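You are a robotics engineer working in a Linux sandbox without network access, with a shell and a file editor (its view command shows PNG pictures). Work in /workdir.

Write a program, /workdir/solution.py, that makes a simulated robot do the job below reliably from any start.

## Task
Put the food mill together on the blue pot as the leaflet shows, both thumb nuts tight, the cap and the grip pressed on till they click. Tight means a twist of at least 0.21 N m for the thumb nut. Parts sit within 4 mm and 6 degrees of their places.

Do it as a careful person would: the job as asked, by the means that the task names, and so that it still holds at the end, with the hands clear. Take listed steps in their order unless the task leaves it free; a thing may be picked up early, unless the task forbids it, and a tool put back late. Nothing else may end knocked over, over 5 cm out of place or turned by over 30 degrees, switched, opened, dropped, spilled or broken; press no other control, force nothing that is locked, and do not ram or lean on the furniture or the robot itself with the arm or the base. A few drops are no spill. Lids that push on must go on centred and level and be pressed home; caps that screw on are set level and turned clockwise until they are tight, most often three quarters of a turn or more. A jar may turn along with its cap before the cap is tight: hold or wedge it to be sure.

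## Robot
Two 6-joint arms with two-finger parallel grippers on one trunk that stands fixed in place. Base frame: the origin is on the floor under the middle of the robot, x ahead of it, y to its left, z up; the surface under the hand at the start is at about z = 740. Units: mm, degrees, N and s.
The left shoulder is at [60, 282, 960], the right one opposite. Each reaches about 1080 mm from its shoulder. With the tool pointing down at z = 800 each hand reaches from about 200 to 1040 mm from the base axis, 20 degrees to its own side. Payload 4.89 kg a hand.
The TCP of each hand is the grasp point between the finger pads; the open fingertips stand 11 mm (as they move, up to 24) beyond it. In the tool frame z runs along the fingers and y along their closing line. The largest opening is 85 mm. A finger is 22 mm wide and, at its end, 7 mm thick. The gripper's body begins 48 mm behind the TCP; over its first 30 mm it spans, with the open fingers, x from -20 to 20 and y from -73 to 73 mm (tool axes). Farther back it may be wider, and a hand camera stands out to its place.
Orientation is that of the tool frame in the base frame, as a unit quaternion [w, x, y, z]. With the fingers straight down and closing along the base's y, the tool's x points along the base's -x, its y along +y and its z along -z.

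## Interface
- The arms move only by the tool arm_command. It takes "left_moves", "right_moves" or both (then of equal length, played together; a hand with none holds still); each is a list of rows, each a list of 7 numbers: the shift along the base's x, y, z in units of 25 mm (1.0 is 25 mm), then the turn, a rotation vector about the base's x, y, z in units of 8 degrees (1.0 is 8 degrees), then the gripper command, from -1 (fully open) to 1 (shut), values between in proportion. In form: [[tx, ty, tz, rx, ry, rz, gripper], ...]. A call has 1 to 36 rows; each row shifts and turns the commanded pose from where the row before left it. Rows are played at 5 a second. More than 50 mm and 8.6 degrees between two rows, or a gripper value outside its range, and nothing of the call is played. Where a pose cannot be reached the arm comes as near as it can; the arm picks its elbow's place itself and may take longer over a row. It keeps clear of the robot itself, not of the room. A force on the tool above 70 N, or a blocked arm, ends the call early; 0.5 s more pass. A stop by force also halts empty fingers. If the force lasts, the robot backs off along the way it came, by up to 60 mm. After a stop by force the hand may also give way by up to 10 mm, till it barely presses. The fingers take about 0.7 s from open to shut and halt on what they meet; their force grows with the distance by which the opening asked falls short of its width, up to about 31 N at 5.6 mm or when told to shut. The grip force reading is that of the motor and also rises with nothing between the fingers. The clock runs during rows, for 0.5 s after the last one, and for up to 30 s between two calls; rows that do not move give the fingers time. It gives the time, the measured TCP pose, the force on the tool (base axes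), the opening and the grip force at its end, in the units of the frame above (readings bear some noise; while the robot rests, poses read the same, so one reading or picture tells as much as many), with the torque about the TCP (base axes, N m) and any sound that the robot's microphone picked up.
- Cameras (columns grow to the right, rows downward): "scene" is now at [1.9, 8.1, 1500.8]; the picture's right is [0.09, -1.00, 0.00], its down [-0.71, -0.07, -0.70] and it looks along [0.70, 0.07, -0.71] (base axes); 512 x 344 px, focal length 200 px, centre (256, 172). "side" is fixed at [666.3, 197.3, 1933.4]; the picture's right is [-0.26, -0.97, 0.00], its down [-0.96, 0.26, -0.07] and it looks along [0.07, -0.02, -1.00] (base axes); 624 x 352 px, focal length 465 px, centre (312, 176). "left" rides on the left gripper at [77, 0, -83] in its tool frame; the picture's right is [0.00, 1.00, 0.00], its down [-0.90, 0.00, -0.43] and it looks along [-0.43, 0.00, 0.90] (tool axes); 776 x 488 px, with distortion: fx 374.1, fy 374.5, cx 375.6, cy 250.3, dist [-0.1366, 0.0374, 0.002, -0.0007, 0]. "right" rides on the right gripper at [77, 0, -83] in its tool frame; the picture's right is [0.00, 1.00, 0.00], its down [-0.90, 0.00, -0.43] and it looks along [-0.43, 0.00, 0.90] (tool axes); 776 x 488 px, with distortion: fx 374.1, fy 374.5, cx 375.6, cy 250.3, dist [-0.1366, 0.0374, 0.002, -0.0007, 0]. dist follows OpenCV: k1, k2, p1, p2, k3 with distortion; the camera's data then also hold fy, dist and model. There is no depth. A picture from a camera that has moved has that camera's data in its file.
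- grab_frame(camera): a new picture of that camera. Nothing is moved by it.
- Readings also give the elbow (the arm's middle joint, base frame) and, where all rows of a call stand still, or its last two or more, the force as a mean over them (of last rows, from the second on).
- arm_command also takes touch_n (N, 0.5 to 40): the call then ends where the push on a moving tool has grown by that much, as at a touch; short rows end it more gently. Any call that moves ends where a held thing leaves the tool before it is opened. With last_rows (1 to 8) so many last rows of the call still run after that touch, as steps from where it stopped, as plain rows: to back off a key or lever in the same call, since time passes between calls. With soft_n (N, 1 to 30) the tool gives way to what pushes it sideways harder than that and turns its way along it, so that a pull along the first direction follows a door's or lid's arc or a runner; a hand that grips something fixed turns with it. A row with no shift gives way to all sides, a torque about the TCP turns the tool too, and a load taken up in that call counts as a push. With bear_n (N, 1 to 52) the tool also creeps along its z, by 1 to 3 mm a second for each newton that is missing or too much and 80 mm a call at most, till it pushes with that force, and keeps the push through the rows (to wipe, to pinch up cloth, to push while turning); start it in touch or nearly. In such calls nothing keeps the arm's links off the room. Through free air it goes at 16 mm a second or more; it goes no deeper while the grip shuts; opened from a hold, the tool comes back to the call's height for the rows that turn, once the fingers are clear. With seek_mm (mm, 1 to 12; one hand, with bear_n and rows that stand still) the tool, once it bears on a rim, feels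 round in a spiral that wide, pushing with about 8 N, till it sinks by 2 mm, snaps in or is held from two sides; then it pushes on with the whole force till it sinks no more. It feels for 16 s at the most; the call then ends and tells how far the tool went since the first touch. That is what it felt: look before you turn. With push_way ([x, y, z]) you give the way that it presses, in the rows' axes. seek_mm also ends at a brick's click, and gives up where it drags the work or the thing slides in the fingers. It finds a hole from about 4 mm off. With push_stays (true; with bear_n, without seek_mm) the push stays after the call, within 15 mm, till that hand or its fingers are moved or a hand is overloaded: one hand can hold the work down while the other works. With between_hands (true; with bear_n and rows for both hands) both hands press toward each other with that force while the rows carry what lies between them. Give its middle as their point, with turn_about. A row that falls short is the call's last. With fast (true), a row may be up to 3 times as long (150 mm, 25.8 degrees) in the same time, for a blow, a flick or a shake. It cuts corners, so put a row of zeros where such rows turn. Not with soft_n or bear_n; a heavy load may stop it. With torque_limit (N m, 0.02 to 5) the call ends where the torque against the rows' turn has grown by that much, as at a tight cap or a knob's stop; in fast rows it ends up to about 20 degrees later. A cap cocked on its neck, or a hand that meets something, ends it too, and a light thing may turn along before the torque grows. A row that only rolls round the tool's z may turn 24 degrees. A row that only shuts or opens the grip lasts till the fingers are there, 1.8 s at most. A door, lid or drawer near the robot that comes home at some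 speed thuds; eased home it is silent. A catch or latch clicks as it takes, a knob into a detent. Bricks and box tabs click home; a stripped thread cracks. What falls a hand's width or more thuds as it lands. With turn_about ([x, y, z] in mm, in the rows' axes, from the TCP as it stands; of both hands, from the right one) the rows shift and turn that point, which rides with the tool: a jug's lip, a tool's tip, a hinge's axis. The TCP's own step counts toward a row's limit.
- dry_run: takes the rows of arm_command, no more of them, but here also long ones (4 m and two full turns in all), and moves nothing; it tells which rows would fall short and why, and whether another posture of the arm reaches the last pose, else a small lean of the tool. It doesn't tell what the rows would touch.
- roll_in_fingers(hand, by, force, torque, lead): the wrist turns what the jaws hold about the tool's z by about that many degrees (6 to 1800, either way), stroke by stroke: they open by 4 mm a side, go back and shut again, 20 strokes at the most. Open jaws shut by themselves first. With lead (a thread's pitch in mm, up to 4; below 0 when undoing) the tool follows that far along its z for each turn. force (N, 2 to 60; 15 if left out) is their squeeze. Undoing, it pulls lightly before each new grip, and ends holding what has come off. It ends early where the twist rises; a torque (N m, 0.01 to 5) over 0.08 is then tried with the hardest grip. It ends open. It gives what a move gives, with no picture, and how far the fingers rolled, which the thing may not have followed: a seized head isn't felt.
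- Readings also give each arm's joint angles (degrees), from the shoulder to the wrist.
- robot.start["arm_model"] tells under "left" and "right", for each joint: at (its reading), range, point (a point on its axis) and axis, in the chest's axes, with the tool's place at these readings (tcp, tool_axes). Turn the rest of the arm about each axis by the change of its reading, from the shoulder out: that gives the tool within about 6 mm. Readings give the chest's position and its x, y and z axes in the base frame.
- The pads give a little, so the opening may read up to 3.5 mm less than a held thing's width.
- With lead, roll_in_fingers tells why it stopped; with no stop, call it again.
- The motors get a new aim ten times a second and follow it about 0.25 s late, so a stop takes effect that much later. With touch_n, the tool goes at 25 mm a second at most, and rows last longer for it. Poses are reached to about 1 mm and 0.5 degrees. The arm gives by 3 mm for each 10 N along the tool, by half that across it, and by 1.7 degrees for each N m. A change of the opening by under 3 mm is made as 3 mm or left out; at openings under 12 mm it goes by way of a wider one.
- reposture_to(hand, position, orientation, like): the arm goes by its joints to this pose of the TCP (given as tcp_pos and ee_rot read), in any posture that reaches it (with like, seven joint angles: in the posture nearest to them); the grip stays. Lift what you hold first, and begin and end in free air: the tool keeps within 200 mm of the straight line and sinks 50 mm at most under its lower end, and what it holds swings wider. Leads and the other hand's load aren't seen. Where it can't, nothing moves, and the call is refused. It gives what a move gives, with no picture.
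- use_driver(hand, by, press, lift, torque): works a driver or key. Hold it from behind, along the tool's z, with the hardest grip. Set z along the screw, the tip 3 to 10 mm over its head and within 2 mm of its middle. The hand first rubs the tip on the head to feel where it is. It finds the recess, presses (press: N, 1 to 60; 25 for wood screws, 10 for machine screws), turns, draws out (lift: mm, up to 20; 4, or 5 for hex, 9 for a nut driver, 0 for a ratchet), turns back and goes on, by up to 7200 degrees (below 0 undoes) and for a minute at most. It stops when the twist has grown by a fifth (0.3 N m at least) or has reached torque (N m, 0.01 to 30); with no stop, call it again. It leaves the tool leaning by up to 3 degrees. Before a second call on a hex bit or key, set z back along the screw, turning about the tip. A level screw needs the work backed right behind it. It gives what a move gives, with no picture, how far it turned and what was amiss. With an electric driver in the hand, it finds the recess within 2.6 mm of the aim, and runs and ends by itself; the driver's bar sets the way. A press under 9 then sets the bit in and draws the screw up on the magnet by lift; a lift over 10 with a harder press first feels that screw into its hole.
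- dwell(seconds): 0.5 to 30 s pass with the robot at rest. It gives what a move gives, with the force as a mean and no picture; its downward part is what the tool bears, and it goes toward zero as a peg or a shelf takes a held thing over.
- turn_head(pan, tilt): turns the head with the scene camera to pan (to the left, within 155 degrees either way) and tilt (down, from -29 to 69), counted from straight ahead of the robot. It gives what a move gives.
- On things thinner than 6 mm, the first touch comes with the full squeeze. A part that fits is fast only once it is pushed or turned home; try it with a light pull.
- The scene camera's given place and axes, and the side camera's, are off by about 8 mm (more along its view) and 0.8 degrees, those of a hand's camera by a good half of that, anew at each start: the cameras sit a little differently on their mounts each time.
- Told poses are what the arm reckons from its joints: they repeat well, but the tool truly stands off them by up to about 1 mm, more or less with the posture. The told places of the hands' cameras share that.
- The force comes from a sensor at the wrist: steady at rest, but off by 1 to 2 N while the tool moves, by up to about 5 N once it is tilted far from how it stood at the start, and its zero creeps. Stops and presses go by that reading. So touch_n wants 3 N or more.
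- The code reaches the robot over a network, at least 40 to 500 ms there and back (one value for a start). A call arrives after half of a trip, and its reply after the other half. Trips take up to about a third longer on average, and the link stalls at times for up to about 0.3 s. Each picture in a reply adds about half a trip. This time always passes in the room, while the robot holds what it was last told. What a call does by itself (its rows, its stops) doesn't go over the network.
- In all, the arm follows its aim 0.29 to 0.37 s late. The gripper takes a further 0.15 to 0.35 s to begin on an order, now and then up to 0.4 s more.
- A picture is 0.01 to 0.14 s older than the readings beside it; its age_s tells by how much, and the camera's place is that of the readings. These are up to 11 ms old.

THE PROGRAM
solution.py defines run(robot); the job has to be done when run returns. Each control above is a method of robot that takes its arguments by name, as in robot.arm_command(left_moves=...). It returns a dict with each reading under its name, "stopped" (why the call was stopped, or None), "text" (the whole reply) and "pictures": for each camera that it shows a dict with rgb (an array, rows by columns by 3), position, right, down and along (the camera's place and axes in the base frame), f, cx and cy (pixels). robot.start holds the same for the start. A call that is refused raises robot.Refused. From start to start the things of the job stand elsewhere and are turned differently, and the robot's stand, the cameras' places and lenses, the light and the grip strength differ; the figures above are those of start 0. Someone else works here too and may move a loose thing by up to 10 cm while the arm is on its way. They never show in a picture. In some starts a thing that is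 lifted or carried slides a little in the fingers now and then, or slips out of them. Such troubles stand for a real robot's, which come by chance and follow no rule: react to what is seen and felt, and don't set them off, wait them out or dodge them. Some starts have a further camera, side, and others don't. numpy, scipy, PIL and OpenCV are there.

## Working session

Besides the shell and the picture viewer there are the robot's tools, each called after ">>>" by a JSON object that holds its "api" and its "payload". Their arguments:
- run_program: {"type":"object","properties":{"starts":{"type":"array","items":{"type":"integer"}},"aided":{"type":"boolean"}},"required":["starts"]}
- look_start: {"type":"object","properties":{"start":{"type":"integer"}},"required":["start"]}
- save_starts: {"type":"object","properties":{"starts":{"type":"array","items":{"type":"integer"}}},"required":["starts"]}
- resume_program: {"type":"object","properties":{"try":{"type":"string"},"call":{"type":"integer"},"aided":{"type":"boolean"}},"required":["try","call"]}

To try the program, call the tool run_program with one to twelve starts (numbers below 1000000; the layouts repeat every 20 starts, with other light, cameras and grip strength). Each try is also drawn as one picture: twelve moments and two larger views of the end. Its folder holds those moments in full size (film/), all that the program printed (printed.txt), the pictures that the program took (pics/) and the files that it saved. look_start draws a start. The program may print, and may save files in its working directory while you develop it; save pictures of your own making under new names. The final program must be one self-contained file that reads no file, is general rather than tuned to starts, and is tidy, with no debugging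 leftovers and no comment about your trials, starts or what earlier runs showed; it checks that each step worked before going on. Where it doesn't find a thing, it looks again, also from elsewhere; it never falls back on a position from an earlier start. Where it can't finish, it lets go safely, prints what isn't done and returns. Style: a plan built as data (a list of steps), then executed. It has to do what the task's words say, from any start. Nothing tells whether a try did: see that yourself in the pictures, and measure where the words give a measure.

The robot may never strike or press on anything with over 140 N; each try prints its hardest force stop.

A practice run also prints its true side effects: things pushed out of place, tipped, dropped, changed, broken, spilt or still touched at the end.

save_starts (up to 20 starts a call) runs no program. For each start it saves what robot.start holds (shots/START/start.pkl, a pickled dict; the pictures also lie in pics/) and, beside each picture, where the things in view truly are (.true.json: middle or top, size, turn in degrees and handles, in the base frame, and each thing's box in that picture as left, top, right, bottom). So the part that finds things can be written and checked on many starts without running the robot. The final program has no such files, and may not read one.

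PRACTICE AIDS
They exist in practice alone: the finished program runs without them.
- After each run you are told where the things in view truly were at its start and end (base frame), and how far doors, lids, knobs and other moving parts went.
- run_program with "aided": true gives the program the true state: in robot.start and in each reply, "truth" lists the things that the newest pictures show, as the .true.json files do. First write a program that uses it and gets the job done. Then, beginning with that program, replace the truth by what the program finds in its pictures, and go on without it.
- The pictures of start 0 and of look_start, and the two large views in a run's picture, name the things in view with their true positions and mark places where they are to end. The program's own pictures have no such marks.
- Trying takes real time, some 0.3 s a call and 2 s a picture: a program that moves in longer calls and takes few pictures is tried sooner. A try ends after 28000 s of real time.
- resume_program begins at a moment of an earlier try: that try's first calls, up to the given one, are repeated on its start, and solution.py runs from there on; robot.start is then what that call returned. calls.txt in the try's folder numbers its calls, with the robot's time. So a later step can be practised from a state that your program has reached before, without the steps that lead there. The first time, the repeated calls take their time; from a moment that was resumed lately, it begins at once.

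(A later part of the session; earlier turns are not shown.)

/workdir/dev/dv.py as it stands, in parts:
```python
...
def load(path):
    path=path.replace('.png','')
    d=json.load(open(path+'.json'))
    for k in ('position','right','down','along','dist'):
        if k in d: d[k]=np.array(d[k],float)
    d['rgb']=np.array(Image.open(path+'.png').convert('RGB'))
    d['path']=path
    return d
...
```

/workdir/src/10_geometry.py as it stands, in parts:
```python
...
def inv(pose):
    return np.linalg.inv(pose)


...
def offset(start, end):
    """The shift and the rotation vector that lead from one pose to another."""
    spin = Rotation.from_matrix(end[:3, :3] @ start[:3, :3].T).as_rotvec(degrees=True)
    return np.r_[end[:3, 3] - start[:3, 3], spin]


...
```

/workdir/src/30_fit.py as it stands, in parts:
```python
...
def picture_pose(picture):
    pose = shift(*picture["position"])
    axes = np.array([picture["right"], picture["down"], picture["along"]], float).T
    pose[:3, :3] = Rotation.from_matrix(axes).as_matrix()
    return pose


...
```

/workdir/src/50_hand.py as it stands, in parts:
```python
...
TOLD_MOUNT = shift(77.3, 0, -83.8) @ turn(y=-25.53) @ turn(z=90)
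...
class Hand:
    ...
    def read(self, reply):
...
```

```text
truly, at the end (base frame, mm): blue enamel pot middle [796.0, 217.0, 783.0], turned -89.0 degrees; food mill bowl middle [865.0, 605.0, 790.0], turned 130.0 degrees; sieve disc middle [854.0, -14.0, 752.0], turned -84.0 degrees; spiral sweeper middle [876.0, -177.0, 798.0], turned 172.0 degrees; coil spring middle [696.0, 379.0, 754.0], turned -170.0 degrees; white collar middle [590.0, 125.0, 746.0], turned -44.0 degrees; cross bar middle [719.0, -90.0, 748.0], turned -96.0 degrees; red crank middle [633.0, 15.0, 758.0], turned 100.0 degrees; thumb nut middle [665.0, 189.0, 748.0], turned 156.0 degrees; thumb nut middle [624.0, -97.0, 748.0], turned 10.0 degrees; wooden grip middle [577.0, 254.0, 754.0], turned -170.0 degrees; red cap middle [569.0, -175.0, 749.0], turned -121.0 degrees; leaflet middle [1083.0, -64.0, 873.0], turned -82.0 degrees
0.0, 'tilt': 0, 'foot_top_z': [740.0, 757.0]}, {'name': 'wooden grip', 'centre': [577.0, 254.0, 754.0], 'size': [32.0, 32.0, 46.0], 'yaw': -170.0, 'tilt': 83, 'foot_top_z': [730.0, 778.0]}, {'name': 'red cap', 'centre': [569.0, -175.0, 749.0], 'size': [22.0, 22.0, 19.0], 'yaw': -121.0, 'tilt': 0, 'foot_top_z': [740.0, 759.0]}, {'name': 'leaflet', 'centre': [1083.0, -64.0, 873.0], 'size': [420.0, 193.0, 265.0], 'yaw': -82.0, 'tilt': 0, 'foot_top_z': [740.0, 1005.0]}], 'pictures': {}}
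{'stopped': None, 'text': 'every row is in reach', 'every row is in reach': '', 'truth': [{'name': 'blue enamel pot', 'centre': [796.0, 217.0, 783.0], 'size': [260.0, 180.0, 85.0], 'yaw': -89.0, 'tilt': 0, 'foot_top_z': [740.0, 825.0], 'handles': [[800.0, 95.0, 813.0], [793.0, 339.0, 813.0]]}, {'name': 'food mill bowl', 'centre': [865.0, 605.0, 790.0], 'size': [246.0, 289.0, 101.0], 'yaw': 130.0, 'tilt': 0, 'foot_top_z': [740.0, 841.0]}, {'name': 'sieve disc', 'centre': [854.0, -14.0, 752.0], 'size': [120.0, 120.0, 23.0], 'yaw': -84.0, 'tilt': 0, 'foot_top_z': [740.0, 763.0]}, {'name': 'spiral sweeper', 'centre': [876.0, -177.0, 798.0], 'size': [112.0, 112.0, 117.0], 'yaw': 172.0, 'tilt': 0, 'foot_top_z': [740.0, 857.0]}, {'name': 'coil spring', 'centre': [696.0, 379.0, 754.0], 'size': [20.0, 20.0, 28.0], 'yaw': -170.0, 'tilt': 0, 'foot_top_z': [740.0, 768.0]}, {'name': 'white collar', 'centre': [590.0, 125.0, 746.0], 'size': [28.0, 28.0, 11.0], 'yaw': -44.0, 'tilt': 0, 'foot_top_z': [740.0, 751.0]}, {'name': 'cross bar', 'centre': [719.0, -90.0, 748.0], 'size': [248.0, 24.0, 16.0], 'yaw': -96.0, 'tilt': 0, 'foot_top_z': [740.0, 756.0]}, {'name': 'red crank', 'centre': [633.0, 15.0, 758.0], 'size': [94.0, 24.0, 36.0], 'yaw': 100.0, 'tilt': 0, 'foot_top_z': [740.0, 776.0]}, {'name': 'thumb nut', 'centre': [665.0, 189.0, 748.0], 'size': [30.0, 30.0, 17.0], 'yaw': 156.0, 'tilt': 0, 'foot_top_z': [740.0, 757.0]}, {'name': 'thumb nut', 'centre': [624.0, -97.0, 748.0], 'size': [30.0, 30.0, 17.0], 'yaw': 10.0, 'tilt': 0, 'foot_top_z': [740.0, 757.0]}, {'name': 'wooden grip', 'centre': [577.0, 254.0, 754.0], 'size': [32.0, 32.0, 46.0], 'yaw': -170.0, 'tilt': 83, 'foot_top_z': [730.0, 778.0]}, {'name': 'red cap', 'centre': [569.0, -175.0, 749.0], 'size': [22.0, 22.0, 19.0], 'yaw':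 -121.0, 'tilt': 0, 'foot_top_z': [740.0, 759.0]}, {'name': 'leaflet', 'centre': [1083.0, -64.0, 873.0], 'size': [420.0, 193.0, 265.0], 'yaw': -82.0, 'tilt': 0, 'foot_top_z': [740.0, 1005.0]}], 'pictures': {}}

start 404: the program ran to its end; ended at 47 s after 31 calls; force stops 0; side effects: none; picture: runs/007_start404/film.png
truly, at the start (base frame, mm): blue enamel pot middle [888.0, 183.0, 783.0], turned 86.0 degrees; food mill bowl middle [778.0, 556.0, 790.0], turned 129.0 degrees; sieve disc middle [908.0, -54.0, 751.0], turned -2.0 degrees; spiral sweeper middle [893.0, -197.0, 798.0], turned -97.0 degrees; coil spring middle [735.0, 175.0, 754.0], turned 170.0 degrees; white collar middle [635.0, 158.0, 746.0], turned 180.0 degrees; cross bar middle [694.0, -180.0, 748.0], turned -63.0 degrees; red crank middle [691.0, 54.0, 758.0], turned 87.0 degrees; thumb nut middle [741.0, 260.0, 748.0], turned 81.0 degrees; thumb nut middle [580.0, -64.0, 748.0], turned -8.0 degrees; wooden grip middle [891.0, -370.0, 755.0], turned -66.0 degrees; red cap middle [623.0, 18.0, 749.0], turned 85.0 degrees
truly, at the end (base frame, mm): blue enamel pot middle [888.0, 183.0, 783.0], turned 86.0 degrees; food mill bowl middle [778.0, 556.0, 790.0], turned 129.0 degrees; sieve disc middle [908.0, -54.0, 751.0], turned -2.0 degrees; spiral sweeper middle [893.0, -197.0, 798.0], turned -97.0 degrees; coil spring middle [735.0, 175.0, 754.0], turned 170.0 degrees; white collar middle [635.0, 158.0, 746.0], turned 180.0 degrees; cross bar middle [694.0, -180.0, 748.0], turned -63.0 degrees; red crank middle [691.0, 54.0, 758.0], turned 87.0 degrees; thumb nut middle [741.0, 260.0, 748.0], turned 81.0 degrees; thumb nut middle [580.0, -64.0, 748.0],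 turned -8.0 degrees; wooden grip middle [891.0, -370.0, 755.0], turned -66.0 degrees; red cap middle [623.0, 18.0, 749.0], turned 85.0 degrees; leaflet middle [1136.0, -88.0, 873.0], turned -97.0 degrees
0], 'yaw': -8.0, 'tilt': 0, 'foot_top_z': [740.0, 757.0]}, {'name': 'wooden grip', 'centre': [891.0, -370.0, 755.0], 'size': [32.0, 32.0, 46.0], 'yaw': -66.0, 'tilt': 83, 'foot_top_z': [736.0, 773.0]}, {'name': 'red cap', 'centre': [623.0, 18.0, 749.0], 'size': [22.0, 22.0, 19.0], 'yaw': 85.0, 'tilt': 0, 'foot_top_z': [740.0, 759.0]}, {'name': 'leaflet', 'centre': [1136.0, -88.0, 873.0], 'size': [420.0, 193.0, 265.0], 'yaw': -97.0, 'tilt': 0, 'foot_top_z': [740.0, 1005.0]}], 'pictures': {}}
{'stopped': None, 'text': 'every row is in reach', 'every row is in reach': '', 'truth': [{'name': 'blue enamel pot', 'centre': [888.0, 183.0, 783.0], 'size': [260.0, 180.0, 85.0], 'yaw': 86.0, 'tilt': 0, 'foot_top_z': [740.0, 825.0], 'handles': [[897.0, 305.0, 813.0], [879.0, 62.0, 813.0]]}, {'name': 'food mill bowl', 'centre': [778.0, 556.0, 790.0], 'size': [246.0, 289.0, 101.0], 'yaw': 129.0, 'tilt': 0, 'foot_top_z': [740.0, 841.0]}, {'name': 'sieve disc', 'centre': [908.0, -54.0, 751.0], 'size': [120.0, 120.0, 23.0], 'yaw': -2.0, 'tilt': 0, 'foot_top_z': [740.0, 763.0]}, {'name': 'spiral sweeper', 'centre': [893.0, -197.0, 798.0], 'size': [112.0, 112.0, 117.0], 'yaw': -97.0, 'tilt': 0, 'foot_top_z': [740.0, 857.0]}, {'name': 'coil spring', 'centre': [735.0, 175.0, 754.0], 'size': [20.0, 20.0, 28.0], 'yaw': 170.0, 'tilt': 0, 'foot_top_z': [740.0, 768.0]}, {'name': 'white collar', 'centre': [635.0, 158.0, 746.0], 'size': [28.0, 28.0, 11.0], 'yaw': 180.0, 'tilt': 0, 'foot_top_z': [740.0, 751.0]}, {'name': 'cross bar', 'centre': [694.0, -180.0, 748.0], 'size': [248.0, 24.0, 16.0], 'yaw':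 -63.0, 'tilt': 0, 'foot_top_z': [740.0, 756.0]}, {'name': 'red crank', 'centre': [691.0, 54.0, 758.0], 'size': [94.0, 24.0, 36.0], 'yaw': 87.0, 'tilt': 0, 'foot_top_z': [740.0, 776.0]}, {'name': 'thumb nut', 'centre': [741.0, 260.0, 748.0], 'size': [30.0, 30.0, 17.0], 'yaw': 81.0, 'tilt': 0, 'foot_top_z': [740.0, 757.0]}, {'name': 'thumb nut', 'centre': [580.0, -64.0, 748.0], 'size': [30.0, 30.0, 17.0], 'yaw': -8.0, 'tilt': 0, 'foot_top_z': [740.0, 757.0]}, {'name': 'wooden grip', 'centre': [891.0, -370.0, 755.0], 'size': [32.0, 32.0, 46.0], 'yaw': -66.0, 'tilt': 83, 'foot_top_z': [736.0, 773.0]}, {'name': 'red cap', 'centre': [623.0, 18.0, 749.0], 'size': [22.0, 22.0, 19.0], 'yaw': 85.0, 'tilt': 0, 'foot_top_z': [740.0, 759.0]}, {'name': 'leaflet', 'centre': [1136.0, -88.0, 873.0], 'size': [420.0, 193.0, 265.0], 'yaw': -97.0, 'tilt': 0, 'foot_top_z': [740.0, 1005.0]}], 'pictures': {}}

start 406: the program ran to its end; ended at 49 s after 31 calls; force stops 0; side effects: none; picture: runs/007_start406/film.png
truly, at the start (base frame, mm): blue enamel pot middle [867.0, 147.0, 783.0], turned -78.0 degrees; food mill bowl middle [940.0, 512.0, 790.0], turned -174.0 degrees; sieve disc middle [904.0, -154.0, 751.0], turned 61.0 degrees; spiral sweeper middle [923.0, -344.0, 798.0], turned 35.0 degrees; coil spring middle [718.0, 100.0, 754.0], turned -50.0 degrees; white collar middle [704.0, -3.0, 746.0], turned -94.0 degrees; cross bar middle [774.0, -157.0, 748.0], turned -88.0 degrees; red crank middle [682.0, -114.0, 758.0], turned -9.0 degrees; thumb nut middle [648.0, 134.0, 748.0], turned -83.0 degrees; thumb nut middle [630.0, 68.0, 748.0], turned 98.0 degrees; wooden grip middle [737.0, -324.0, 754.0], turned -118.0 degrees; red cap middle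 [622.0, 348.0, 749.0], turned -47.0 degrees
truly, at the end (base frame, mm): blue enamel pot middle [867.0, 147.0, 783.0], turned -78.0 degrees; food mill bowl middle [940.0, 512.0, 790.0], turned -174.0 degrees; sieve disc middle [904.0, -154.0, 751.0], turned 61.0 degrees; spiral sweeper middle [923.0, -344.0, 798.0], turned 35.0 degrees; coil spring middle [718.0, 100.0, 754.0], turned -50.0 degrees; white collar middle [704.0, -3.0, 746.0], turned -94.0 degrees; cross bar middle [774.0, -157.0, 748.0], turned -88.0 degrees; red crank middle [682.0, -114.0, 758.0], turned -9.0 degrees; thumb nut middle [648.0, 134.0, 748.0], turned -83.0 degrees; thumb nut middle [630.0, 68.0, 748.0], turned 98.0 degrees; wooden grip middle [737.0, -324.0, 754.0], turned -118.0 degrees; red cap middle [622.0, 348.0, 749.0], turned -47.0 degrees
], 'yaw': -9.0, 'tilt': 0, 'foot_top_z': [740.0, 776.0]}, {'name': 'thumb nut', 'centre': [648.0, 134.0, 748.0], 'size': [30.0, 30.0, 17.0], 'yaw': -83.0, 'tilt': 0, 'foot_top_z': [740.0, 757.0]}, {'name': 'thumb nut', 'centre': [630.0, 68.0, 748.0], 'size': [30.0, 30.0, 17.0], 'yaw': 98.0, 'tilt': 0, 'foot_top_z': [740.0, 757.0]}, {'name': 'wooden grip', 'centre': [737.0, -324.0, 754.0], 'size': [32.0, 32.0, 46.0], 'yaw': -118.0, 'tilt': 84, 'foot_top_z': [734.0, 775.0]}, {'name': 'red cap', 'centre': [622.0, 348.0, 749.0], 'size': [22.0, 22.0, 19.0], 'yaw': -47.0, 'tilt': 0, 'foot_top_z': [740.0, 759.0]}], 'pictures': {}}
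{'stopped': None, 'text': 'every row is in reach', 'every row is in reach': '', 'truth': [{'name': 'blue enamel pot', 'centre': [867.0, 147.0, 783.0], 'size': [260.0, 180.0, 85.0], 'yaw': -78.0, 'tilt': 0, 'foot_top_z': [740.0, 825.0], 'handles': [[892.0, 28.0, 813.0], [841.0, 267.0, 813.0]]}, {'name': 'food mill bowl', 'centre': [940.0, 512.0, 790.0], 'size': [246.0, 289.0, 101.0], 'yaw': -174.0, 'tilt': 0, 'foot_top_z': [740.0, 841.0]}, {'name': 'sieve disc', 'centre': [904.0, -154.0, 751.0], 'size': [120.0, 120.0, 23.0], 'yaw': 61.0, 'tilt': 0, 'foot_top_z': [740.0, 763.0]}, {'name': 'spiral sweeper', 'centre': [923.0, -344.0, 798.0], 'size': [112.0, 112.0, 117.0], 'yaw': 35.0, 'tilt': 0, 'foot_top_z': [740.0, 857.0]}, {'name': 'coil spring', 'centre': [718.0, 100.0, 754.0], 'size': [20.0, 20.0, 28.0], 'yaw': -50.0, 'tilt': 0, 'foot_top_z': [740.0, 768.0]}, {'name': 'white collar', 'centre': [704.0, -3.0, 746.0], 'size': [28.0, 28.0, 11.0], 'yaw': -94.0, 'tilt': 0, 'foot_top_z': [740.0, 751.0]}, {'name': 'cross bar', 'centre': [774.0, -157.0, 748.0], 'size': [248.0, 24.0, 16.0], 'yaw': -88.0, 'tilt': 0, 'foot_top_z': [740.0, 756.0]}, {'name': 'red crank', 'centre': [682.0, -114.0, 758.0], 'size': [94.0, 24.0, 36.0], 'yaw': -9.0, 'tilt': 0, 'foot_top_z': [740.0, 776.0]}, {'name': 'thumb nut', 'centre': [648.0, 134.0, 748.0], 'size': [30.0, 30.0, 17.0], 'yaw': -83.0, 'tilt': 0, 'foot_top_z': [740.0, 757.0]}, {'name': 'thumb nut', 'centre': [630.0, 68.0, 748.0], 'size': [30.0, 30.0, 17.0], 'yaw': 98.0, 'tilt': 0, 'foot_top_z': [740.0, 757.0]}, {'name': 'wooden grip', 'centre': [737.0, -324.0, 754.0], 'size': [32.0, 32.0, 46.0], 'yaw': -118.0, 'tilt': 84, 'foot_top_z': [734.0, 775.0]}, {'name': 'red cap', 'centre': [622.0, 348.0, 749.0], 'size': [22.0, 22.0, 19.0], 'yaw':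 -47.0, 'tilt': 0, 'foot_top_z': [740.0, 759.0]}], 'pictures': {}}

start 408: the program ran to its end; ended at 44 s after 31 calls; force stops 0; side effects: none; picture: runs/007_start408/film.png
truly, at the start (base frame, mm): blue enamel pot middle [908.0, 145.0, 783.0], turned -91.0 degrees; food mill bowl middle [913.0, 504.0, 790.0], turned 55.0 degrees; sieve disc middle [1003.0, -78.0, 752.0], turned -90.0 degrees; spiral sweeper middle [976.0, -235.0, 798.0], turned 65.0 degrees; coil spring middle [700.0, 159.0, 754.0], turned -97.0 degrees; white collar middle [778.0, 184.0, 746.0], turned 125.0 degrees; cross bar middle [737.0, -95.0, 748.0], turned -80.0 degrees; red crank middle [660.0, 86.0, 758.0], turned 92.0 degrees; thumb nut middle [736.0, 251.0, 748.0], turned -117.0 degrees; thumb nut middle [655.0, -109.0, 748.0], turned -2.0 degrees; wooden grip middle [758.0, 63.0, 754.0], turned -109.0 degrees; red cap middle [832.0, -147.0, 749.0], turned 51.0 degrees
truly, at the end (base frame, mm): blue enamel pot middle [908.0, 145.0, 783.0], turned -91.0 degrees; food mill bowl middle [913.0, 504.0, 790.0], turned 55.0 degrees; sieve disc middle [1003.0, -78.0, 752.0], turned -90.0 degrees; spiral sweeper middle [976.0, -235.0, 798.0], turned 65.0 degrees; coil spring middle [700.0, 159.0, 754.0], turned -97.0 degrees; white collar middle [778.0, 184.0, 746.0], turned 125.0 degrees; cross bar middle [737.0, -95.0, 748.0], turned -80.0 degrees; red crank middle [660.0, 86.0, 758.0], turned 92.0 degrees; thumb nut middle [736.0, 251.0, 748.0], turned -117.0 degrees; thumb nut middle [655.0, -109.0, 748.0], turned -2.0 degrees; wooden grip middle [758.0, 63.0, 754.0], turned -109.0 degrees; red cap middle [832.0, -147.0, 749.0], turned 51.0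 degrees
0], 'yaw': 92.0, 'tilt': 0, 'foot_top_z': [740.0, 776.0]}, {'name': 'thumb nut', 'centre': [736.0, 251.0, 748.0], 'size': [30.0, 30.0, 17.0], 'yaw': -117.0, 'tilt': 0, 'foot_top_z': [740.0, 757.0]}, {'name': 'thumb nut', 'centre': [655.0, -109.0, 748.0], 'size': [30.0, 30.0, 17.0], 'yaw': -2.0, 'tilt': 0, 'foot_top_z': [740.0, 757.0]}, {'name': 'wooden grip', 'centre': [758.0, 63.0, 754.0], 'size': [32.0, 32.0, 46.0], 'yaw': -109.0, 'tilt': 83, 'foot_top_z': [730.0, 778.0]}, {'name': 'red cap', 'centre': [832.0, -147.0, 749.0], 'size': [22.0, 22.0, 19.0], 'yaw': 51.0, 'tilt': 0, 'foot_top_z': [740.0, 759.0]}], 'pictures': {}}
{'stopped': None, 'text': 'every row is in reach', 'every row is in reach': '', 'truth': [{'name': 'blue enamel pot', 'centre': [908.0, 145.0, 783.0], 'size': [260.0, 180.0, 85.0], 'yaw': -91.0, 'tilt': 0, 'foot_top_z': [740.0, 825.0], 'handles': [[906.0, 23.0, 813.0], [910.0, 267.0, 813.0]]}, {'name': 'food mill bowl', 'centre': [913.0, 504.0, 790.0], 'size': [246.0, 289.0, 101.0], 'yaw': 55.0, 'tilt': 0, 'foot_top_z': [740.0, 841.0]}, {'name': 'sieve disc', 'centre': [1003.0, -78.0, 752.0], 'size': [120.0, 120.0, 23.0], 'yaw': -90.0, 'tilt': 0, 'foot_top_z': [740.0, 763.0]}, {'name': 'spiral sweeper', 'centre': [976.0, -235.0, 798.0], 'size': [112.0, 112.0, 117.0], 'yaw': 65.0, 'tilt': 0, 'foot_top_z': [740.0, 857.0]}, {'name': 'coil spring', 'centre': [700.0, 159.0, 754.0], 'size': [20.0, 20.0, 28.0], 'yaw': -97.0, 'tilt': 0, 'foot_top_z': [740.0, 768.0]}, {'name': 'white collar', 'centre': [778.0, 184.0, 746.0], 'size': [28.0, 28.0, 11.0], 'yaw': 125.0, 'tilt': 0, 'foot_top_z': [740.0, 751.0]}, {'name': 'cross bar', 'centre': [737.0, -95.0, 748.0], 'size': [248.0, 24.0, 16.0], 'yaw': -80.0, 'tilt': 0, 'foot_top_z': [740.0, 756.0]}, {'name':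 'red crank', 'centre': [660.0, 86.0, 758.0], 'size': [94.0, 24.0, 36.0], 'yaw': 92.0, 'tilt': 0, 'foot_top_z': [740.0, 776.0]}, {'name': 'thumb nut', 'centre': [736.0, 251.0, 748.0], 'size': [30.0, 30.0, 17.0], 'yaw': -117.0, 'tilt': 0, 'foot_top_z': [740.0, 757.0]}, {'name': 'thumb nut', 'centre': [655.0, -109.0, 748.0], 'size': [30.0, 30.0, 17.0], 'yaw': -2.0, 'tilt': 0, 'foot_top_z': [740.0, 757.0]}, {'name': 'wooden grip', 'centre': [758.0, 63.0, 754.0], 'size': [32.0, 32.0, 46.0], 'yaw': -109.0, 'tilt': 83, 'foot_top_z': [730.0, 778.0]}, {'name': 'red cap', 'centre': [832.0, -147.0, 749.0], 'size': [22.0, 22.0, 19.0], 'yaw': 51.0, 'tilt': 0, 'foot_top_z': [740.0, 759.0]}], 'pictures': {}}

start 411: the program ran to its end; ended at 40 s after 31 calls; force stops 0; side effects: none; picture: runs/007_start411/film.png
truly, at the start (base frame, mm): blue enamel pot middle [853.0, 322.0, 783.0], turned -89.0 degrees; food mill bowl middle [858.0, 696.0, 790.0], turned -164.0 degrees; sieve disc middle [911.0, 63.0, 752.0], turned -102.0 degrees; spiral sweeper middle [900.0, -140.0, 798.0], turned 59.0 degrees; coil spring middle [710.0, 294.0, 754.0], turned -145.0 degrees; white collar middle [682.0, 363.0, 746.0], turned 119.0 degrees; cross bar middle [759.0, 36.0, 748.0], turned -79.0 degrees; red crank middle [734.0, -182.0, 758.0], turned -103.0 degrees; thumb nut middle [677.0, 69.0, 748.0], turned 124.0 degrees; thumb nut middle [609.0, 233.0, 748.0], turned -180.0 degrees; wooden grip middle [666.0, 158.0, 755.0], turned -168.0 degrees; red cap middle [612.0, 419.0, 749.0], turned -104.0 degrees
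truly, at the end (base frame, mm): blue enamel pot middle [853.0, 322.0, 783.0], turned -89.0 degrees; food mill bowl middle [858.0, 696.0, 790.0], turned -164.0 degrees; sieve disc middle [911.0, 63.0, 752.0], turned -102.0 degrees; spiral sweeper middle [900.0, -140.0, 798.0], turned 59.0 degrees; coil spring middle [710.0, 294.0, 754.0], turned -145.0 degrees; white collar middle [682.0, 363.0, 746.0], turned 119.0 degrees; cross bar middle [759.0, 36.0, 748.0], turned -79.0 degrees; red crank middle [734.0, -182.0, 758.0], turned -103.0 degrees; thumb nut middle [677.0, 69.0, 748.0], turned 124.0 degrees; thumb nut middle [609.0, 233.0, 748.0], turned -180.0 degrees; wooden grip middle [666.0, 158.0, 755.0], turned -168.0 degrees; red cap middle [612.0, 419.0, 749.0], turned -104.0 degrees
 -103.0, 'tilt': 0, 'foot_top_z': [740.0, 776.0]}, {'name': 'thumb nut', 'centre': [677.0, 69.0, 748.0], 'size': [30.0, 30.0, 17.0], 'yaw': 124.0, 'tilt': 0, 'foot_top_z': [740.0, 757.0]}, {'name': 'thumb nut', 'centre': [609.0, 233.0, 748.0], 'size': [30.0, 30.0, 17.0], 'yaw': -180.0, 'tilt': 0, 'foot_top_z': [740.0, 757.0]}, {'name': 'wooden grip', 'centre': [666.0, 158.0, 755.0], 'size': [32.0, 32.0, 46.0], 'yaw': -168.0, 'tilt': 83, 'foot_top_z': [736.0, 773.0]}, {'name': 'red cap', 'centre': [612.0, 419.0, 749.0], 'size': [22.0, 22.0, 19.0], 'yaw': -104.0, 'tilt': 0, 'foot_top_z': [740.0, 759.0]}], 'pictures': {}}
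{'stopped': None, 'text': 'every row is in reach', 'every row is in reach': '', 'truth': [{'name': 'blue enamel pot', 'centre': [853.0, 322.0, 783.0], 'size': [260.0, 180.0, 85.0], 'yaw': -89.0, 'tilt': 0, 'foot_top_z': [740.0, 825.0], 'handles': [[856.0, 200.0, 813.0], [850.0, 444.0, 813.0]]}, {'name': 'food mill bowl', 'centre': [858.0, 696.0, 790.0], 'size': [246.0, 289.0, 101.0], 'yaw': -164.0, 'tilt': 0, 'foot_top_z': [740.0, 841.0]}, {'name': 'sieve disc', 'centre': [911.0, 63.0, 752.0], 'size': [120.0, 120.0, 23.0], 'yaw': -102.0, 'tilt': 0, 'foot_top_z': [740.0, 763.0]}, {'name': 'spiral sweeper', 'centre': [900.0, -140.0, 798.0], 'size': [112.0, 112.0, 117.0], 'yaw': 59.0, 'tilt': 0, 'foot_top_z': [740.0, 857.0]}, {'name': 'coil spring', 'centre': [710.0, 294.0, 754.0], 'size': [20.0, 20.0, 28.0], 'yaw': -145.0, 'tilt': 0, 'foot_top_z': [740.0, 768.0]}, {'name': 'white collar', 'centre': [682.0, 363.0, 746.0], 'size': [28.0, 28.0, 11.0], 'yaw': 119.0, 'tilt': 0, 'foot_top_z': [740.0, 751.0]}, {'name': 'cross bar', 'centre': [759.0, 36.0, 748.0], 'size': [248.0, 24.0, 16.0], 'yaw': -79.0, 'tilt': 0, 'foot_top_z': [740.0, 756.0]}, {'name': 'red crank', 'centre': [734.0, -182.0, 758.0], 'size': [94.0, 24.0, 36.0], 'yaw': -103.0, 'tilt': 0, 'foot_top_z': [740.0, 776.0]}, {'name': 'thumb nut', 'centre': [677.0, 69.0, 748.0], 'size': [30.0, 30.0, 17.0], 'yaw': 124.0, 'tilt': 0, 'foot_top_z': [740.0, 757.0]}, {'name': 'thumb nut', 'centre': [609.0, 233.0, 748.0], 'size': [30.0, 30.0, 17.0], 'yaw': -180.0, 'tilt': 0, 'foot_top_z': [740.0, 757.0]}, {'name': 'wooden grip', 'centre': [666.0, 158.0, 755.0], 'size': [32.0, 32.0, 46.0], 'yaw': -168.0, 'tilt': 83, 'foot_top_z': [736.0, 773.0]}, {'name': 'red cap', 'centre': [612.0, 419.0, 749.0], 'size': [22.0, 22.0, 19.0], 'yaw':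 -104.0, 'tilt': 0, 'foot_top_z': [740.0, 759.0]}], 'pictures': {}}

start 417: the program ran to its end; ended at 47 s after 31 calls; force stops 0; side effects: none; picture: runs/007_start417/film.png
truly, at the start (base frame, mm): blue enamel pot middle [900.0, 149.0, 783.0], turned 86.0 degrees; food mill bowl middle [929.0, 485.0, 790.0], turned -91.0 degrees; sieve disc middle [910.0, -77.0, 752.0], turned -92.0 degrees; spiral sweeper middle [932.0, -228.0, 798.0], turned 0.0 degrees; coil spring middle [733.0, 399.0, 754.0], turned 123.0 degrees; white collar middle [759.0, -35.0, 746.0], turned 102.0 degrees; cross bar middle [774.0, -211.0, 748.0], turned 99.0 degrees; red crank middle [658.0, -42.0, 758.0], turned 102.0 degrees; thumb nut middle [725.0, 158.0, 748.0], turned 12.0 degrees; thumb nut middle [671.0, 139.0, 748.0], turned 13.0 degrees; wooden grip middle [744.0, 57.0, 755.0], turned 50.0 degrees; red cap middle [721.0, 210.0, 749.0], turned -86.0 degrees
truly, at the end (base frame, mm): blue enamel pot middle [900.0, 149.0, 783.0], turned 86.0 degrees; food mill bowl middle [929.0, 485.0, 790.0], turned -91.0 degrees; sieve disc middle [910.0, -77.0, 752.0], turned -92.0 degrees; spiral sweeper middle [932.0, -228.0, 798.0], turned 0.0 degrees; coil spring middle [733.0, 399.0, 754.0], turned 123.0 degrees; white collar middle [759.0, -35.0, 746.0], turned 102.0 degrees; cross bar middle [774.0, -211.0, 748.0], turned 99.0 degrees; red crank middle [658.0, -42.0, 758.0], turned 102.0 degrees; thumb nut middle [725.0, 158.0, 748.0], turned 12.0 degrees; thumb nut middle [671.0, 139.0, 748.0], turned 13.0 degrees; wooden grip middle [744.0, 57.0, 755.0], turned 50.0 degrees; red cap middle [721.0, 210.0, 749.0], turned -86.0 degrees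; leaflet middle [1133.0, -108.0, 873.0], turned -94.0 degrees
0], 'yaw': 13.0, 'tilt': 0, 'foot_top_z': [740.0, 757.0]}, {'name': 'wooden grip', 'centre': [744.0, 57.0, 755.0], 'size': [32.0, 32.0, 46.0], 'yaw': 50.0, 'tilt': 83, 'foot_top_z': [736.0, 773.0]}, {'name': 'red cap', 'centre': [721.0, 210.0, 749.0], 'size': [22.0, 22.0, 19.0], 'yaw': -86.0, 'tilt': 0, 'foot_top_z': [740.0, 759.0]}, {'name': 'leaflet', 'centre': [1133.0, -108.0, 873.0], 'size': [420.0, 193.0, 265.0], 'yaw': -94.0, 'tilt': 0, 'foot_top_z': [740.0, 1005.0]}], 'pictures': {}}
{'stopped': None, 'text': 'every row is in reach', 'every row is in reach': '', 'truth': [{'name': 'blue enamel pot', 'centre': [900.0, 149.0, 783.0], 'size': [260.0, 180.0, 85.0], 'yaw': 86.0, 'tilt': 0, 'foot_top_z': [740.0, 825.0], 'handles': [[909.0, 271.0, 813.0], [891.0, 27.0, 813.0]]}, {'name': 'food mill bowl', 'centre': [929.0, 485.0, 790.0], 'size': [246.0, 289.0, 101.0], 'yaw': -91.0, 'tilt': 0, 'foot_top_z': [740.0, 841.0]}, {'name': 'sieve disc', 'centre': [910.0, -77.0, 752.0], 'size': [120.0, 120.0, 23.0], 'yaw': -92.0, 'tilt': 0, 'foot_top_z': [740.0, 763.0]}, {'name': 'spiral sweeper', 'centre': [932.0, -228.0, 798.0], 'size': [112.0, 112.0, 117.0], 'yaw': 0.0, 'tilt': 0, 'foot_top_z': [740.0, 857.0]}, {'name': 'coil spring', 'centre': [733.0, 399.0, 754.0], 'size': [20.0, 20.0, 28.0], 'yaw': 123.0, 'tilt': 0, 'foot_top_z': [740.0, 768.0]}, {'name': 'white collar', 'centre': [759.0, -35.0, 746.0], 'size': [28.0, 28.0, 11.0], 'yaw': 102.0, 'tilt': 0, 'foot_top_z': [740.0, 751.0]}, {'name': 'cross bar', 'centre': [774.0, -211.0, 748.0], 'size': [248.0, 24.0, 16.0], 'yaw': 99.0, 'tilt': 0, 'foot_top_z': [740.0, 756.0]}, {'name': 'red crank', 'centre': [658.0, -42.0, 758.0], 'size': [94.0, 24.0, 36.0], 'yaw':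 102.0, 'tilt': 0, 'foot_top_z': [740.0, 776.0]}, {'name': 'thumb nut', 'centre': [725.0, 158.0, 748.0], 'size': [30.0, 30.0, 17.0], 'yaw': 12.0, 'tilt': 0, 'foot_top_z': [740.0, 757.0]}, {'name': 'thumb nut', 'centre': [671.0, 139.0, 748.0], 'size': [30.0, 30.0, 17.0], 'yaw': 13.0, 'tilt': 0, 'foot_top_z': [740.0, 757.0]}, {'name': 'wooden grip', 'centre': [744.0, 57.0, 755.0], 'size': [32.0, 32.0, 46.0], 'yaw': 50.0, 'tilt': 83, 'foot_top_z': [736.0, 773.0]}, {'name': 'red cap', 'centre': [721.0, 210.0, 749.0], 'size': [22.0, 22.0, 19.0], 'yaw': -86.0, 'tilt': 0, 'foot_top_z': [740.0, 759.0]}, {'name': 'leaflet', 'centre': [1133.0, -108.0, 873.0], 'size': [420.0, 193.0, 265.0], 'yaw': -94.0, 'tilt': 0, 'foot_top_z': [740.0, 1005.0]}], 'pictures': {}}

start 418: the program ran to its end; ended at 41 s after 31 calls; force stops 0; side effects: none; picture: runs/007_start418/film.png
truly, at the start (base frame, mm): blue enamel pot middle [904.0, 142.0, 783.0], turned -84.0 degrees; food mill bowl middle [1015.0, 456.0, 790.0], turned 0.0 degrees; sieve disc middle [936.0, -100.0, 752.0], turned -111.0 degrees; spiral sweeper middle [934.0, -309.0, 798.0], turned 110.0 degrees; coil spring middle [735.0, 163.0, 754.0], turned 145.0 degrees; white collar middle [688.0, -107.0, 746.0], turned 166.0 degrees; cross bar middle [807.0, -206.0, 748.0], turned -89.0 degrees; red crank middle [728.0, -184.0, 758.0], turned 145.0 degrees; thumb nut middle [693.0, -13.0, 748.0], turned -157.0 degrees; thumb nut middle [775.0, 325.0, 748.0], turned 15.0 degrees; wooden grip middle [675.0, -282.0, 754.0], turned 148.0 degrees; red cap middle [758.0, -66.0, 749.0], turned 6.0 degrees
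truly, at the end (base frame, mm): blue enamel pot middle [904.0, 142.0, 783.0], turned -84.0 degrees; food mill bowl middle [1015.0, 456.0, 790.0], turned 0.0 degrees; sieve disc middle [936.0, -100.0, 752.0], turned -111.0 degrees; spiral sweeper middle [934.0, -309.0, 798.0], turned 110.0 degrees; coil spring middle [735.0, 163.0, 754.0], turned 145.0 degrees; white collar middle [688.0, -107.0, 746.0], turned 166.0 degrees; cross bar middle [807.0, -206.0, 748.0], turned -89.0 degrees; red crank middle [728.0, -184.0, 758.0], turned 145.0 degrees; thumb nut middle [693.0, -13.0, 748.0], turned -157.0 degrees; thumb nut middle [775.0, 325.0, 748.0], turned 15.0 degrees; wooden grip middle [675.0, -282.0, 754.0], turned 148.0 degrees; red cap middle [758.0, -66.0, 749.0], turned 6.0 degrees
'yaw': 145.0, 'tilt': 0, 'foot_top_z': [740.0, 776.0]}, {'name': 'thumb nut', 'centre': [693.0, -13.0, 748.0], 'size': [30.0, 30.0, 17.0], 'yaw': -157.0, 'tilt': 0, 'foot_top_z': [740.0, 757.0]}, {'name': 'thumb nut', 'centre': [775.0, 325.0, 748.0], 'size': [30.0, 30.0, 17.0], 'yaw': 15.0, 'tilt': 0, 'foot_top_z': [740.0, 757.0]}, {'name': 'wooden grip', 'centre': [675.0, -282.0, 754.0], 'size': [32.0, 32.0, 46.0], 'yaw': 148.0, 'tilt': 82, 'foot_top_z': [730.0, 778.0]}, {'name': 'red cap', 'centre': [758.0, -66.0, 749.0], 'size': [22.0, 22.0, 19.0], 'yaw': 6.0, 'tilt': 0, 'foot_top_z': [740.0, 759.0]}], 'pictures': {}}
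{'stopped': None, 'text': 'every row is in reach', 'every row is in reach': '', 'truth': [{'name': 'blue enamel pot', 'centre': [904.0, 142.0, 783.0], 'size': [260.0, 180.0, 85.0], 'yaw': -84.0, 'tilt': 0, 'foot_top_z': [740.0, 825.0], 'handles': [[916.0, 21.0, 813.0], [891.0, 263.0, 813.0]]}, {'name': 'food mill bowl', 'centre': [1015.0, 456.0, 790.0], 'size': [246.0, 289.0, 101.0], 'yaw': 0.0, 'tilt': 0, 'foot_top_z': [740.0, 841.0]}, {'name': 'sieve disc', 'centre': [936.0, -100.0, 752.0], 'size': [120.0, 120.0, 23.0], 'yaw': -111.0, 'tilt': 0, 'foot_top_z': [740.0, 763.0]}, {'name': 'spiral sweeper', 'centre': [934.0, -309.0, 798.0], 'size': [112.0, 112.0, 117.0], 'yaw': 110.0, 'tilt': 0, 'foot_top_z': [740.0, 857.0]}, {'name': 'coil spring', 'centre': [735.0, 163.0, 754.0], 'size': [20.0, 20.0, 28.0], 'yaw': 145.0, 'tilt': 0, 'foot_top_z': [740.0, 768.0]}, {'name': 'white collar', 'centre': [688.0, -107.0, 746.0], 'size': [28.0, 28.0, 11.0], 'yaw': 166.0, 'tilt': 0, 'foot_top_z': [740.0, 751.0]}, {'name': 'cross bar', 'centre': [807.0, -206.0, 748.0], 'size': [248.0, 24.0, 16.0], 'yaw': -89.0, 'tilt': 0, 'foot_top_z': [740.0, 756.0]}, {'name': 'red crank', 'centre': [728.0, -184.0, 758.0], 'size': [94.0, 24.0, 36.0], 'yaw': 145.0, 'tilt': 0, 'foot_top_z': [740.0, 776.0]}, {'name': 'thumb nut', 'centre': [693.0, -13.0, 748.0], 'size': [30.0, 30.0, 17.0], 'yaw': -157.0, 'tilt': 0, 'foot_top_z': [740.0, 757.0]}, {'name': 'thumb nut', 'centre': [775.0, 325.0, 748.0], 'size': [30.0, 30.0, 17.0], 'yaw': 15.0, 'tilt': 0, 'foot_top_z': [740.0, 757.0]}, {'name': 'wooden grip', 'centre': [675.0, -282.0, 754.0], 'size': [32.0, 32.0, 46.0], 'yaw': 148.0, 'tilt': 82, 'foot_top_z': [730.0, 778.0]}, {'name': 'red cap', 'centre': [758.0, -66.0, 749.0], 'size': [22.0, 22.0, 19.0], 'yaw':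 6.0, 'tilt': 0, 'foot_top_z': [740.0, 759.0]}], 'pictures': {}}
```

```bash
cd /workdir && export OMP_NUM_THREADS=1 OPENBLAS_NUM_THREADS=1; cut -c1-420 runs/007_start294/printed.txt | head -1; cat > /tmp/a.py <<'E'
exec(open('/workdir/dev/ld.py').read())
for f in sorted(glob.glob('runs/007*/rec.pkl'))[:6]:
    r=pickle.load(open(f,'rb'))
    for h in ('left','right'):
        e=np.array([offset(TOLD_MOUNT,inv(x['pose'])@picture_pose(x['pic'])) for x in r if x['hand']==h])
        a=np.array([offset(x['aim'],x['pose']) for x in r if x['hand']==h])
        print(f[9:17],h[0],'mount',e.mean(0),e.std(0),'aim',a.mean(0),a.std(0))
print(r[0]['text'][:900]); print(r[0]['pic']['right'],r[0]['pic']['position'])
E
python3 /tmp/a.py
```

```text
{'stopped': None, 'text': 'left hand would fall short: row 1 (row 1: joint 3 at its end (1 is at the shoulder); short by 180.0 mm and 0.0 degrees; no clear posture reaches the last pose from here)', 'left hand would fall short': 'row 1 (row 1: joint 3 at its end (1 is at the shoulder); short by 180.0 mm and 0.0 degrees; no clear posture reaches the last pose from here)', 'truth': [{'name': 'blue enamel pot', 'centre'
start294 l mount [-0.67 -0.5   0.13  0.02  0.07  0.06] [0.5  0.35 0.36 0.07 0.04 0.05] aim [ 0.5   0.03 -0.29 -0.01  0.02  0.02] [0.4  0.12 0.37 0.21 0.11 0.18]
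start294 r mount [-0.59 -0.24 -0.37 -0.02  0.03  0.02] [0.46 0.43 0.3  0.04 0.06 0.05] aim [-0.44  0.26 -0.26 -0.07  0.04  0.09] [0.56 0.35 0.29 0.12 0.13 0.11]
start315 l mount [-0.43  0.36  0.26 -0.03 -0.02  0.02] [0.49 0.4  0.22 0.11 0.02 0.02] aim [ 0.73 -0.67 -0.23 -0.04  0.08 -0.07] [0.48 0.35 0.35 0.2  0.14 0.09]
start315 r mount [-0.3   0.21 -0.06  0.01  0.01  0.01] [0.34 0.3  0.16 0.07 0.04 0.04] aim [-0.7   0.3  -0.16 -0.01  0.02  0.01] [0.45 0.36 0.24 0.16 0.09 0.03]
start336 l mount [-0.08 -0.08  0.42 -0.02  0.04  0.06] [0.35 0.42 0.31 0.1  0.07 0.06] aim [ 0.33 -0.6  -0.3  -0.06  0.01 -0.02] [0.47 0.29 0.38 0.21 0.15 0.1 ]
start336 r mount [-0.58 -0.28 -0.28  0.01  0.08  0.03] [0.33 0.24 0.25 0.08 0.08 0.05] aim [-0.39  0.29 -0.04  0.07  0.04  0.04] [0.51 0.45 0.32 0.13 0.14 0.13]
start357 l mount [-0.7   0.26  0.27 -0.05 -0.03 -0.01] [0.41 0.33 0.27 0.08 0.06 0.08] aim [ 0.46 -0.   -0.14 -0.07  0.09  0.04] [0.42 0.15 0.26 0.13 0.11 0.07]
start357 r mount [-0.34  0.42 -0.27 -0.04 -0.   -0.03] [0.27 0.26 0.33 0.1  0.08 0.08] aim [-0.4   0.19 -0.37 -0.1   0.01 -0.05] [0.55 0.32 0.18 0.14 0.13 0.11]
start378 l mount [-0.69 -0.5   0.26 -0.03  0.02 -0.08] [0.47 0.53 0.54 0.08 0.07 0.08] aim [ 0.4   0.01 -0.19  0.06  0.08 -0.06] [0.47 0.2  0.56 0.12 0.15 0.07]
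start378 r mount [-0.64 -0.17 -0.42  0.02  0.04 -0.05] [0.5  0.54 0.38 0.16 0.1  0.06] aim [-0.49  0.26 -0.16  0.01 -0.03 -0.02] [0.39 0.44 0.26 0.21 0.16 0.17]
start399 l mount [-0.09  0.25  0.07 -0.05  0.02  0.03] [0.47 0.53 0.23 0.07 0.07 0.05] aim [ 0.5   0.21 -0.23  0.01  0.08  0.03] [0.23 0.21 0.27 0.15 0.06 0.12]
start399 r mount [-0.06 -0.15 -0.48 -0.08  0.04  0.03] [0.5  0.52 0.21 0.1  0.11 0.07] aim [-0.01  0.24  0.21  0.04  0.02 -0.02] [0.38 0.38 0.26 0.16 0.19 0.06]
time_s: 1.5
left_tcp_pos: [622.2, 343.6, 1080.6]
left_ee_rot: [0.0, -0.001, 1.0, 0.0]
left_wrist_force: [0.2, 0.4, 0.5]
left_wrist_torque: [-0.04, 0.02, 0.01]
left_width: 85.1
left_grasp_force: 0.1
left_joint angles: [-5.9, 8.6, 0.0, 89.8, 98.4, 90.0, -5.9]
left_elbow: [124.1, 420.0, 1379.9]
right_tcp_pos: [600.4, -169.8, 1100.1]
right_ee_rot: [-0.001, 0.0, 1.0, -0.001]
right_wrist_force: [-0.1, 0.1, 0.0]
right_wrist_torque: [0.0, -0.03, 0.02]
right_width: 85.1
right_grasp_force: 0.1
right_joint angles: [11.9, 12.2, 0.0, 82.6, 94.7, 90.1, 11.9]
right_elbow: [147.0, -395.0, 1375.0]
right joints allow a turn about the tool's z of: [160.0, -180.0]
chest position: [0.1, 0.2, 960.0]
chest axes: [[1.0, 0.0001, 0.0], [-0.0001, 1.0, -0.0001], [0.0, 0.0001, 1.0]]
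head pan, tilt: [4.4, 44.4]
[0. 1. 0.] [ 522.7 -169.9 1184.3]
```

```bash
cd /workdir && export OMP_NUM_THREADS=1 OPENBLAS_NUM_THREADS=1 && cat > /tmp/a.py <<'E'
exec(open('/workdir/dev/ld.py').read())
for f in sorted(glob.glob('runs/007*/rec.pkl'))[:2]:
    r=pickle.load(open(f,'rb'))
    for h in ('left','right'):
        last=None
        for x in r:
            if x['hand']!=h: continue
            T=picture_pose(x['pic'])@inv(TOLD_MOUNT)
            print(h[0],'read-aim',offset(x['aim'],x['pose']),'pic-aim',offset(x['aim'],T),'way',None if last is None else offset(last,x['aim'])[[0,1,2,5]].round())
            last=x['aim']
print(repr(list(x['pic']['along'])))
E
python3 /tmp/a.py
```

```text
l read-aim [ 0.3   0.1   0.    0.11 -0.11  0.  ] pic-aim [ 0.78 -0.96  0.09  0.06  0.01 -0.04] way None
l read-aim [ 0.3   0.    0.   -0.28  0.16  0.13] pic-aim [ 1.15 -0.32 -1.08 -0.26  0.26  0.01] way [190. 150.   0.  30.]
l read-aim [ 0.1   0.2  -0.3   0.21 -0.09 -0.28] pic-aim [ 0.5  -0.92 -0.46  0.21  0.06 -0.29] way [ -30. -190.  -40.  -75.]
l read-aim [ 0.1   0.1   0.2   0.23 -0.11 -0.  ] pic-aim [ 0.87 -0.74  0.07  0.2  -0.05 -0.1 ] way [ 30. -90.  40.  45.]
l read-aim [ 0.5   0.   -0.3   0.07  0.09  0.23] pic-aim [ 0.86 -0.36 -0.42  0.03  0.18  0.12] way [-50.   0. -80. 100.]
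l read-aim [ 1.1   0.   -0.9  -0.34  0.11  0.23] pic-aim [ 1.42 -0.85 -0.95 -0.34  0.19  0.19] way [   0.  100.    0. -100.]
l read-aim [ 1.1  -0.2  -0.7  -0.07  0.09 -0.14] pic-aim [ 0.94 -1.38 -0.78 -0.06  0.18 -0.13] way [   0.    0.    0. -100.]
r read-aim [ 0.3   0.2  -0.4   0.    0.11  0.  ] pic-aim [ 1.31 -0.09 -0.08  0.02  0.13 -0.02] way None
r read-aim [-0.4   0.3   0.3  -0.06  0.22  0.16] pic-aim [ 0.73  0.06  0.34 -0.05  0.27  0.16] way [190. -30.   0.  30.]
r read-aim [ 0.1  -0.4  -0.7  -0.06  0.15 -0.13] pic-aim [ 0.44 -0.64  0.11 -0.02  0.11 -0.06] way [-30. -50. -40. -75.]
r read-aim [-0.8   0.4  -0.4  -0.11 -0.23  0.11] pic-aim [ 0.11  0.32  0.2  -0.15 -0.08  0.03] way [-160.  -80.   40.   45.]
r read-aim [-1.2   0.8  -0.1   0.16  0.01  0.23] pic-aim [-0.2   0.86  0.15  0.19 -0.    0.14] way [ 120.  170. -100.  100.]
r read-aim [ 0.    0.   -0.2  -0.23 -0.    0.11] pic-aim [ 0.68 -0.01  0.08 -0.14  0.01  0.07] way [   0.   60.    0. -100.]
r read-aim [-1.1   0.5  -0.3  -0.16  0.01  0.18] pic-aim [-0.74  0.37 -0.25 -0.18  0.03  0.17] way [   0.   40.    0. -100.]
l read-aim [ 0.4  -0.6   0.2  -0.23  0.    0.  ] pic-aim [ 1.14 -0.05  0.24 -0.03 -0.03 -0.01] way None
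l read-aim [ 0.5  -0.7  -0.4  -0.28  0.16 -0.2 ] pic-aim [ 0.87  0.11 -0.31 -0.3   0.09 -0.25] way [190. 150.   0.  30.]
l read-aim [ 0.1   0.   -0.1   0.04  0.11 -0.18] pic-aim [ 0.71  0.14 -0.19 -0.02  0.12 -0.18] way [ -30. -190.  -40.  -75.]
l read-aim [ 0.4  -0.5   0.1   0.34  0.11 -0.  ] pic-aim [ 0.74 -0.26 -0.34  0.21  0.11 -0.05] way [ 30. -90.  40.  45.]
l read-aim [ 1.6  -1.2   0.    0.01 -0.16 -0.1 ] pic-aim [ 1.64  0.05 -0.62 -0.   -0.08 -0.11] way [-50.   0. -80. 100.]
l read-aim [ 1.1  -0.8  -0.6  -0.23 -0.   -0.  ] pic-aim [ 1.45  0.11 -0.85 -0.19 -0.03 -0.01] way [   0.  100.    0. -100.]
l read-aim [ 1.   -0.9  -0.8   0.03  0.32  0.02] pic-aim [ 1.17 -0.37 -1.2   0.04  0.21 -0.  ] way [   0.    0.    0. -100.]
r read-aim [-0.6  -0.   -0.4  -0.11  0.    0.  ] pic-aim [-0.68  0.29 -0.18 -0.   -0.02 -0.  ] way None
r read-aim [-0.5  -0.3  -0.4  -0.06  0.22  0.02] pic-aim [-0.08  0.06 -0.17 -0.11  0.17 -0.02] way [190. -30.   0.  30.]
r read-aim [ 0.    0.3  -0.1   0.26  0.02  0.08] pic-aim [ 0.07  0.35 -0.2   0.21 -0.01  0.11] way [-30. -50. -40. -75.]
r read-aim [-0.8   0.1   0.3  -0.11 -0.   -0.  ] pic-aim [-0.13  0.75  0.08 -0.18  0.02  0.01] way [-160.  -80.   40.   45.]
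r read-aim [-0.4   0.8  -0.4  -0.07 -0.09 -0.02] pic-aim [-0.67  1.45 -0.33 -0.14 -0.2  -0.13] way [ 120.  170. -100.  100.]
r read-aim [-1.1   0.6  -0.1   0.23  0.   -0.  ] pic-aim [-1.03  0.75 -0.03  0.25  0.02 -0.01] way [   0.   60.    0. -100.]
r read-aim [-1.5   0.6   0.   -0.16  0.01  0.02] pic-aim [-1.67  0.6   0.04 -0.12 -0.07  0.04] way [   0.   40.    0. -100.]
[np.float64(-0.0735), np.float64(-0.4263), np.float64(-0.9016)]
```

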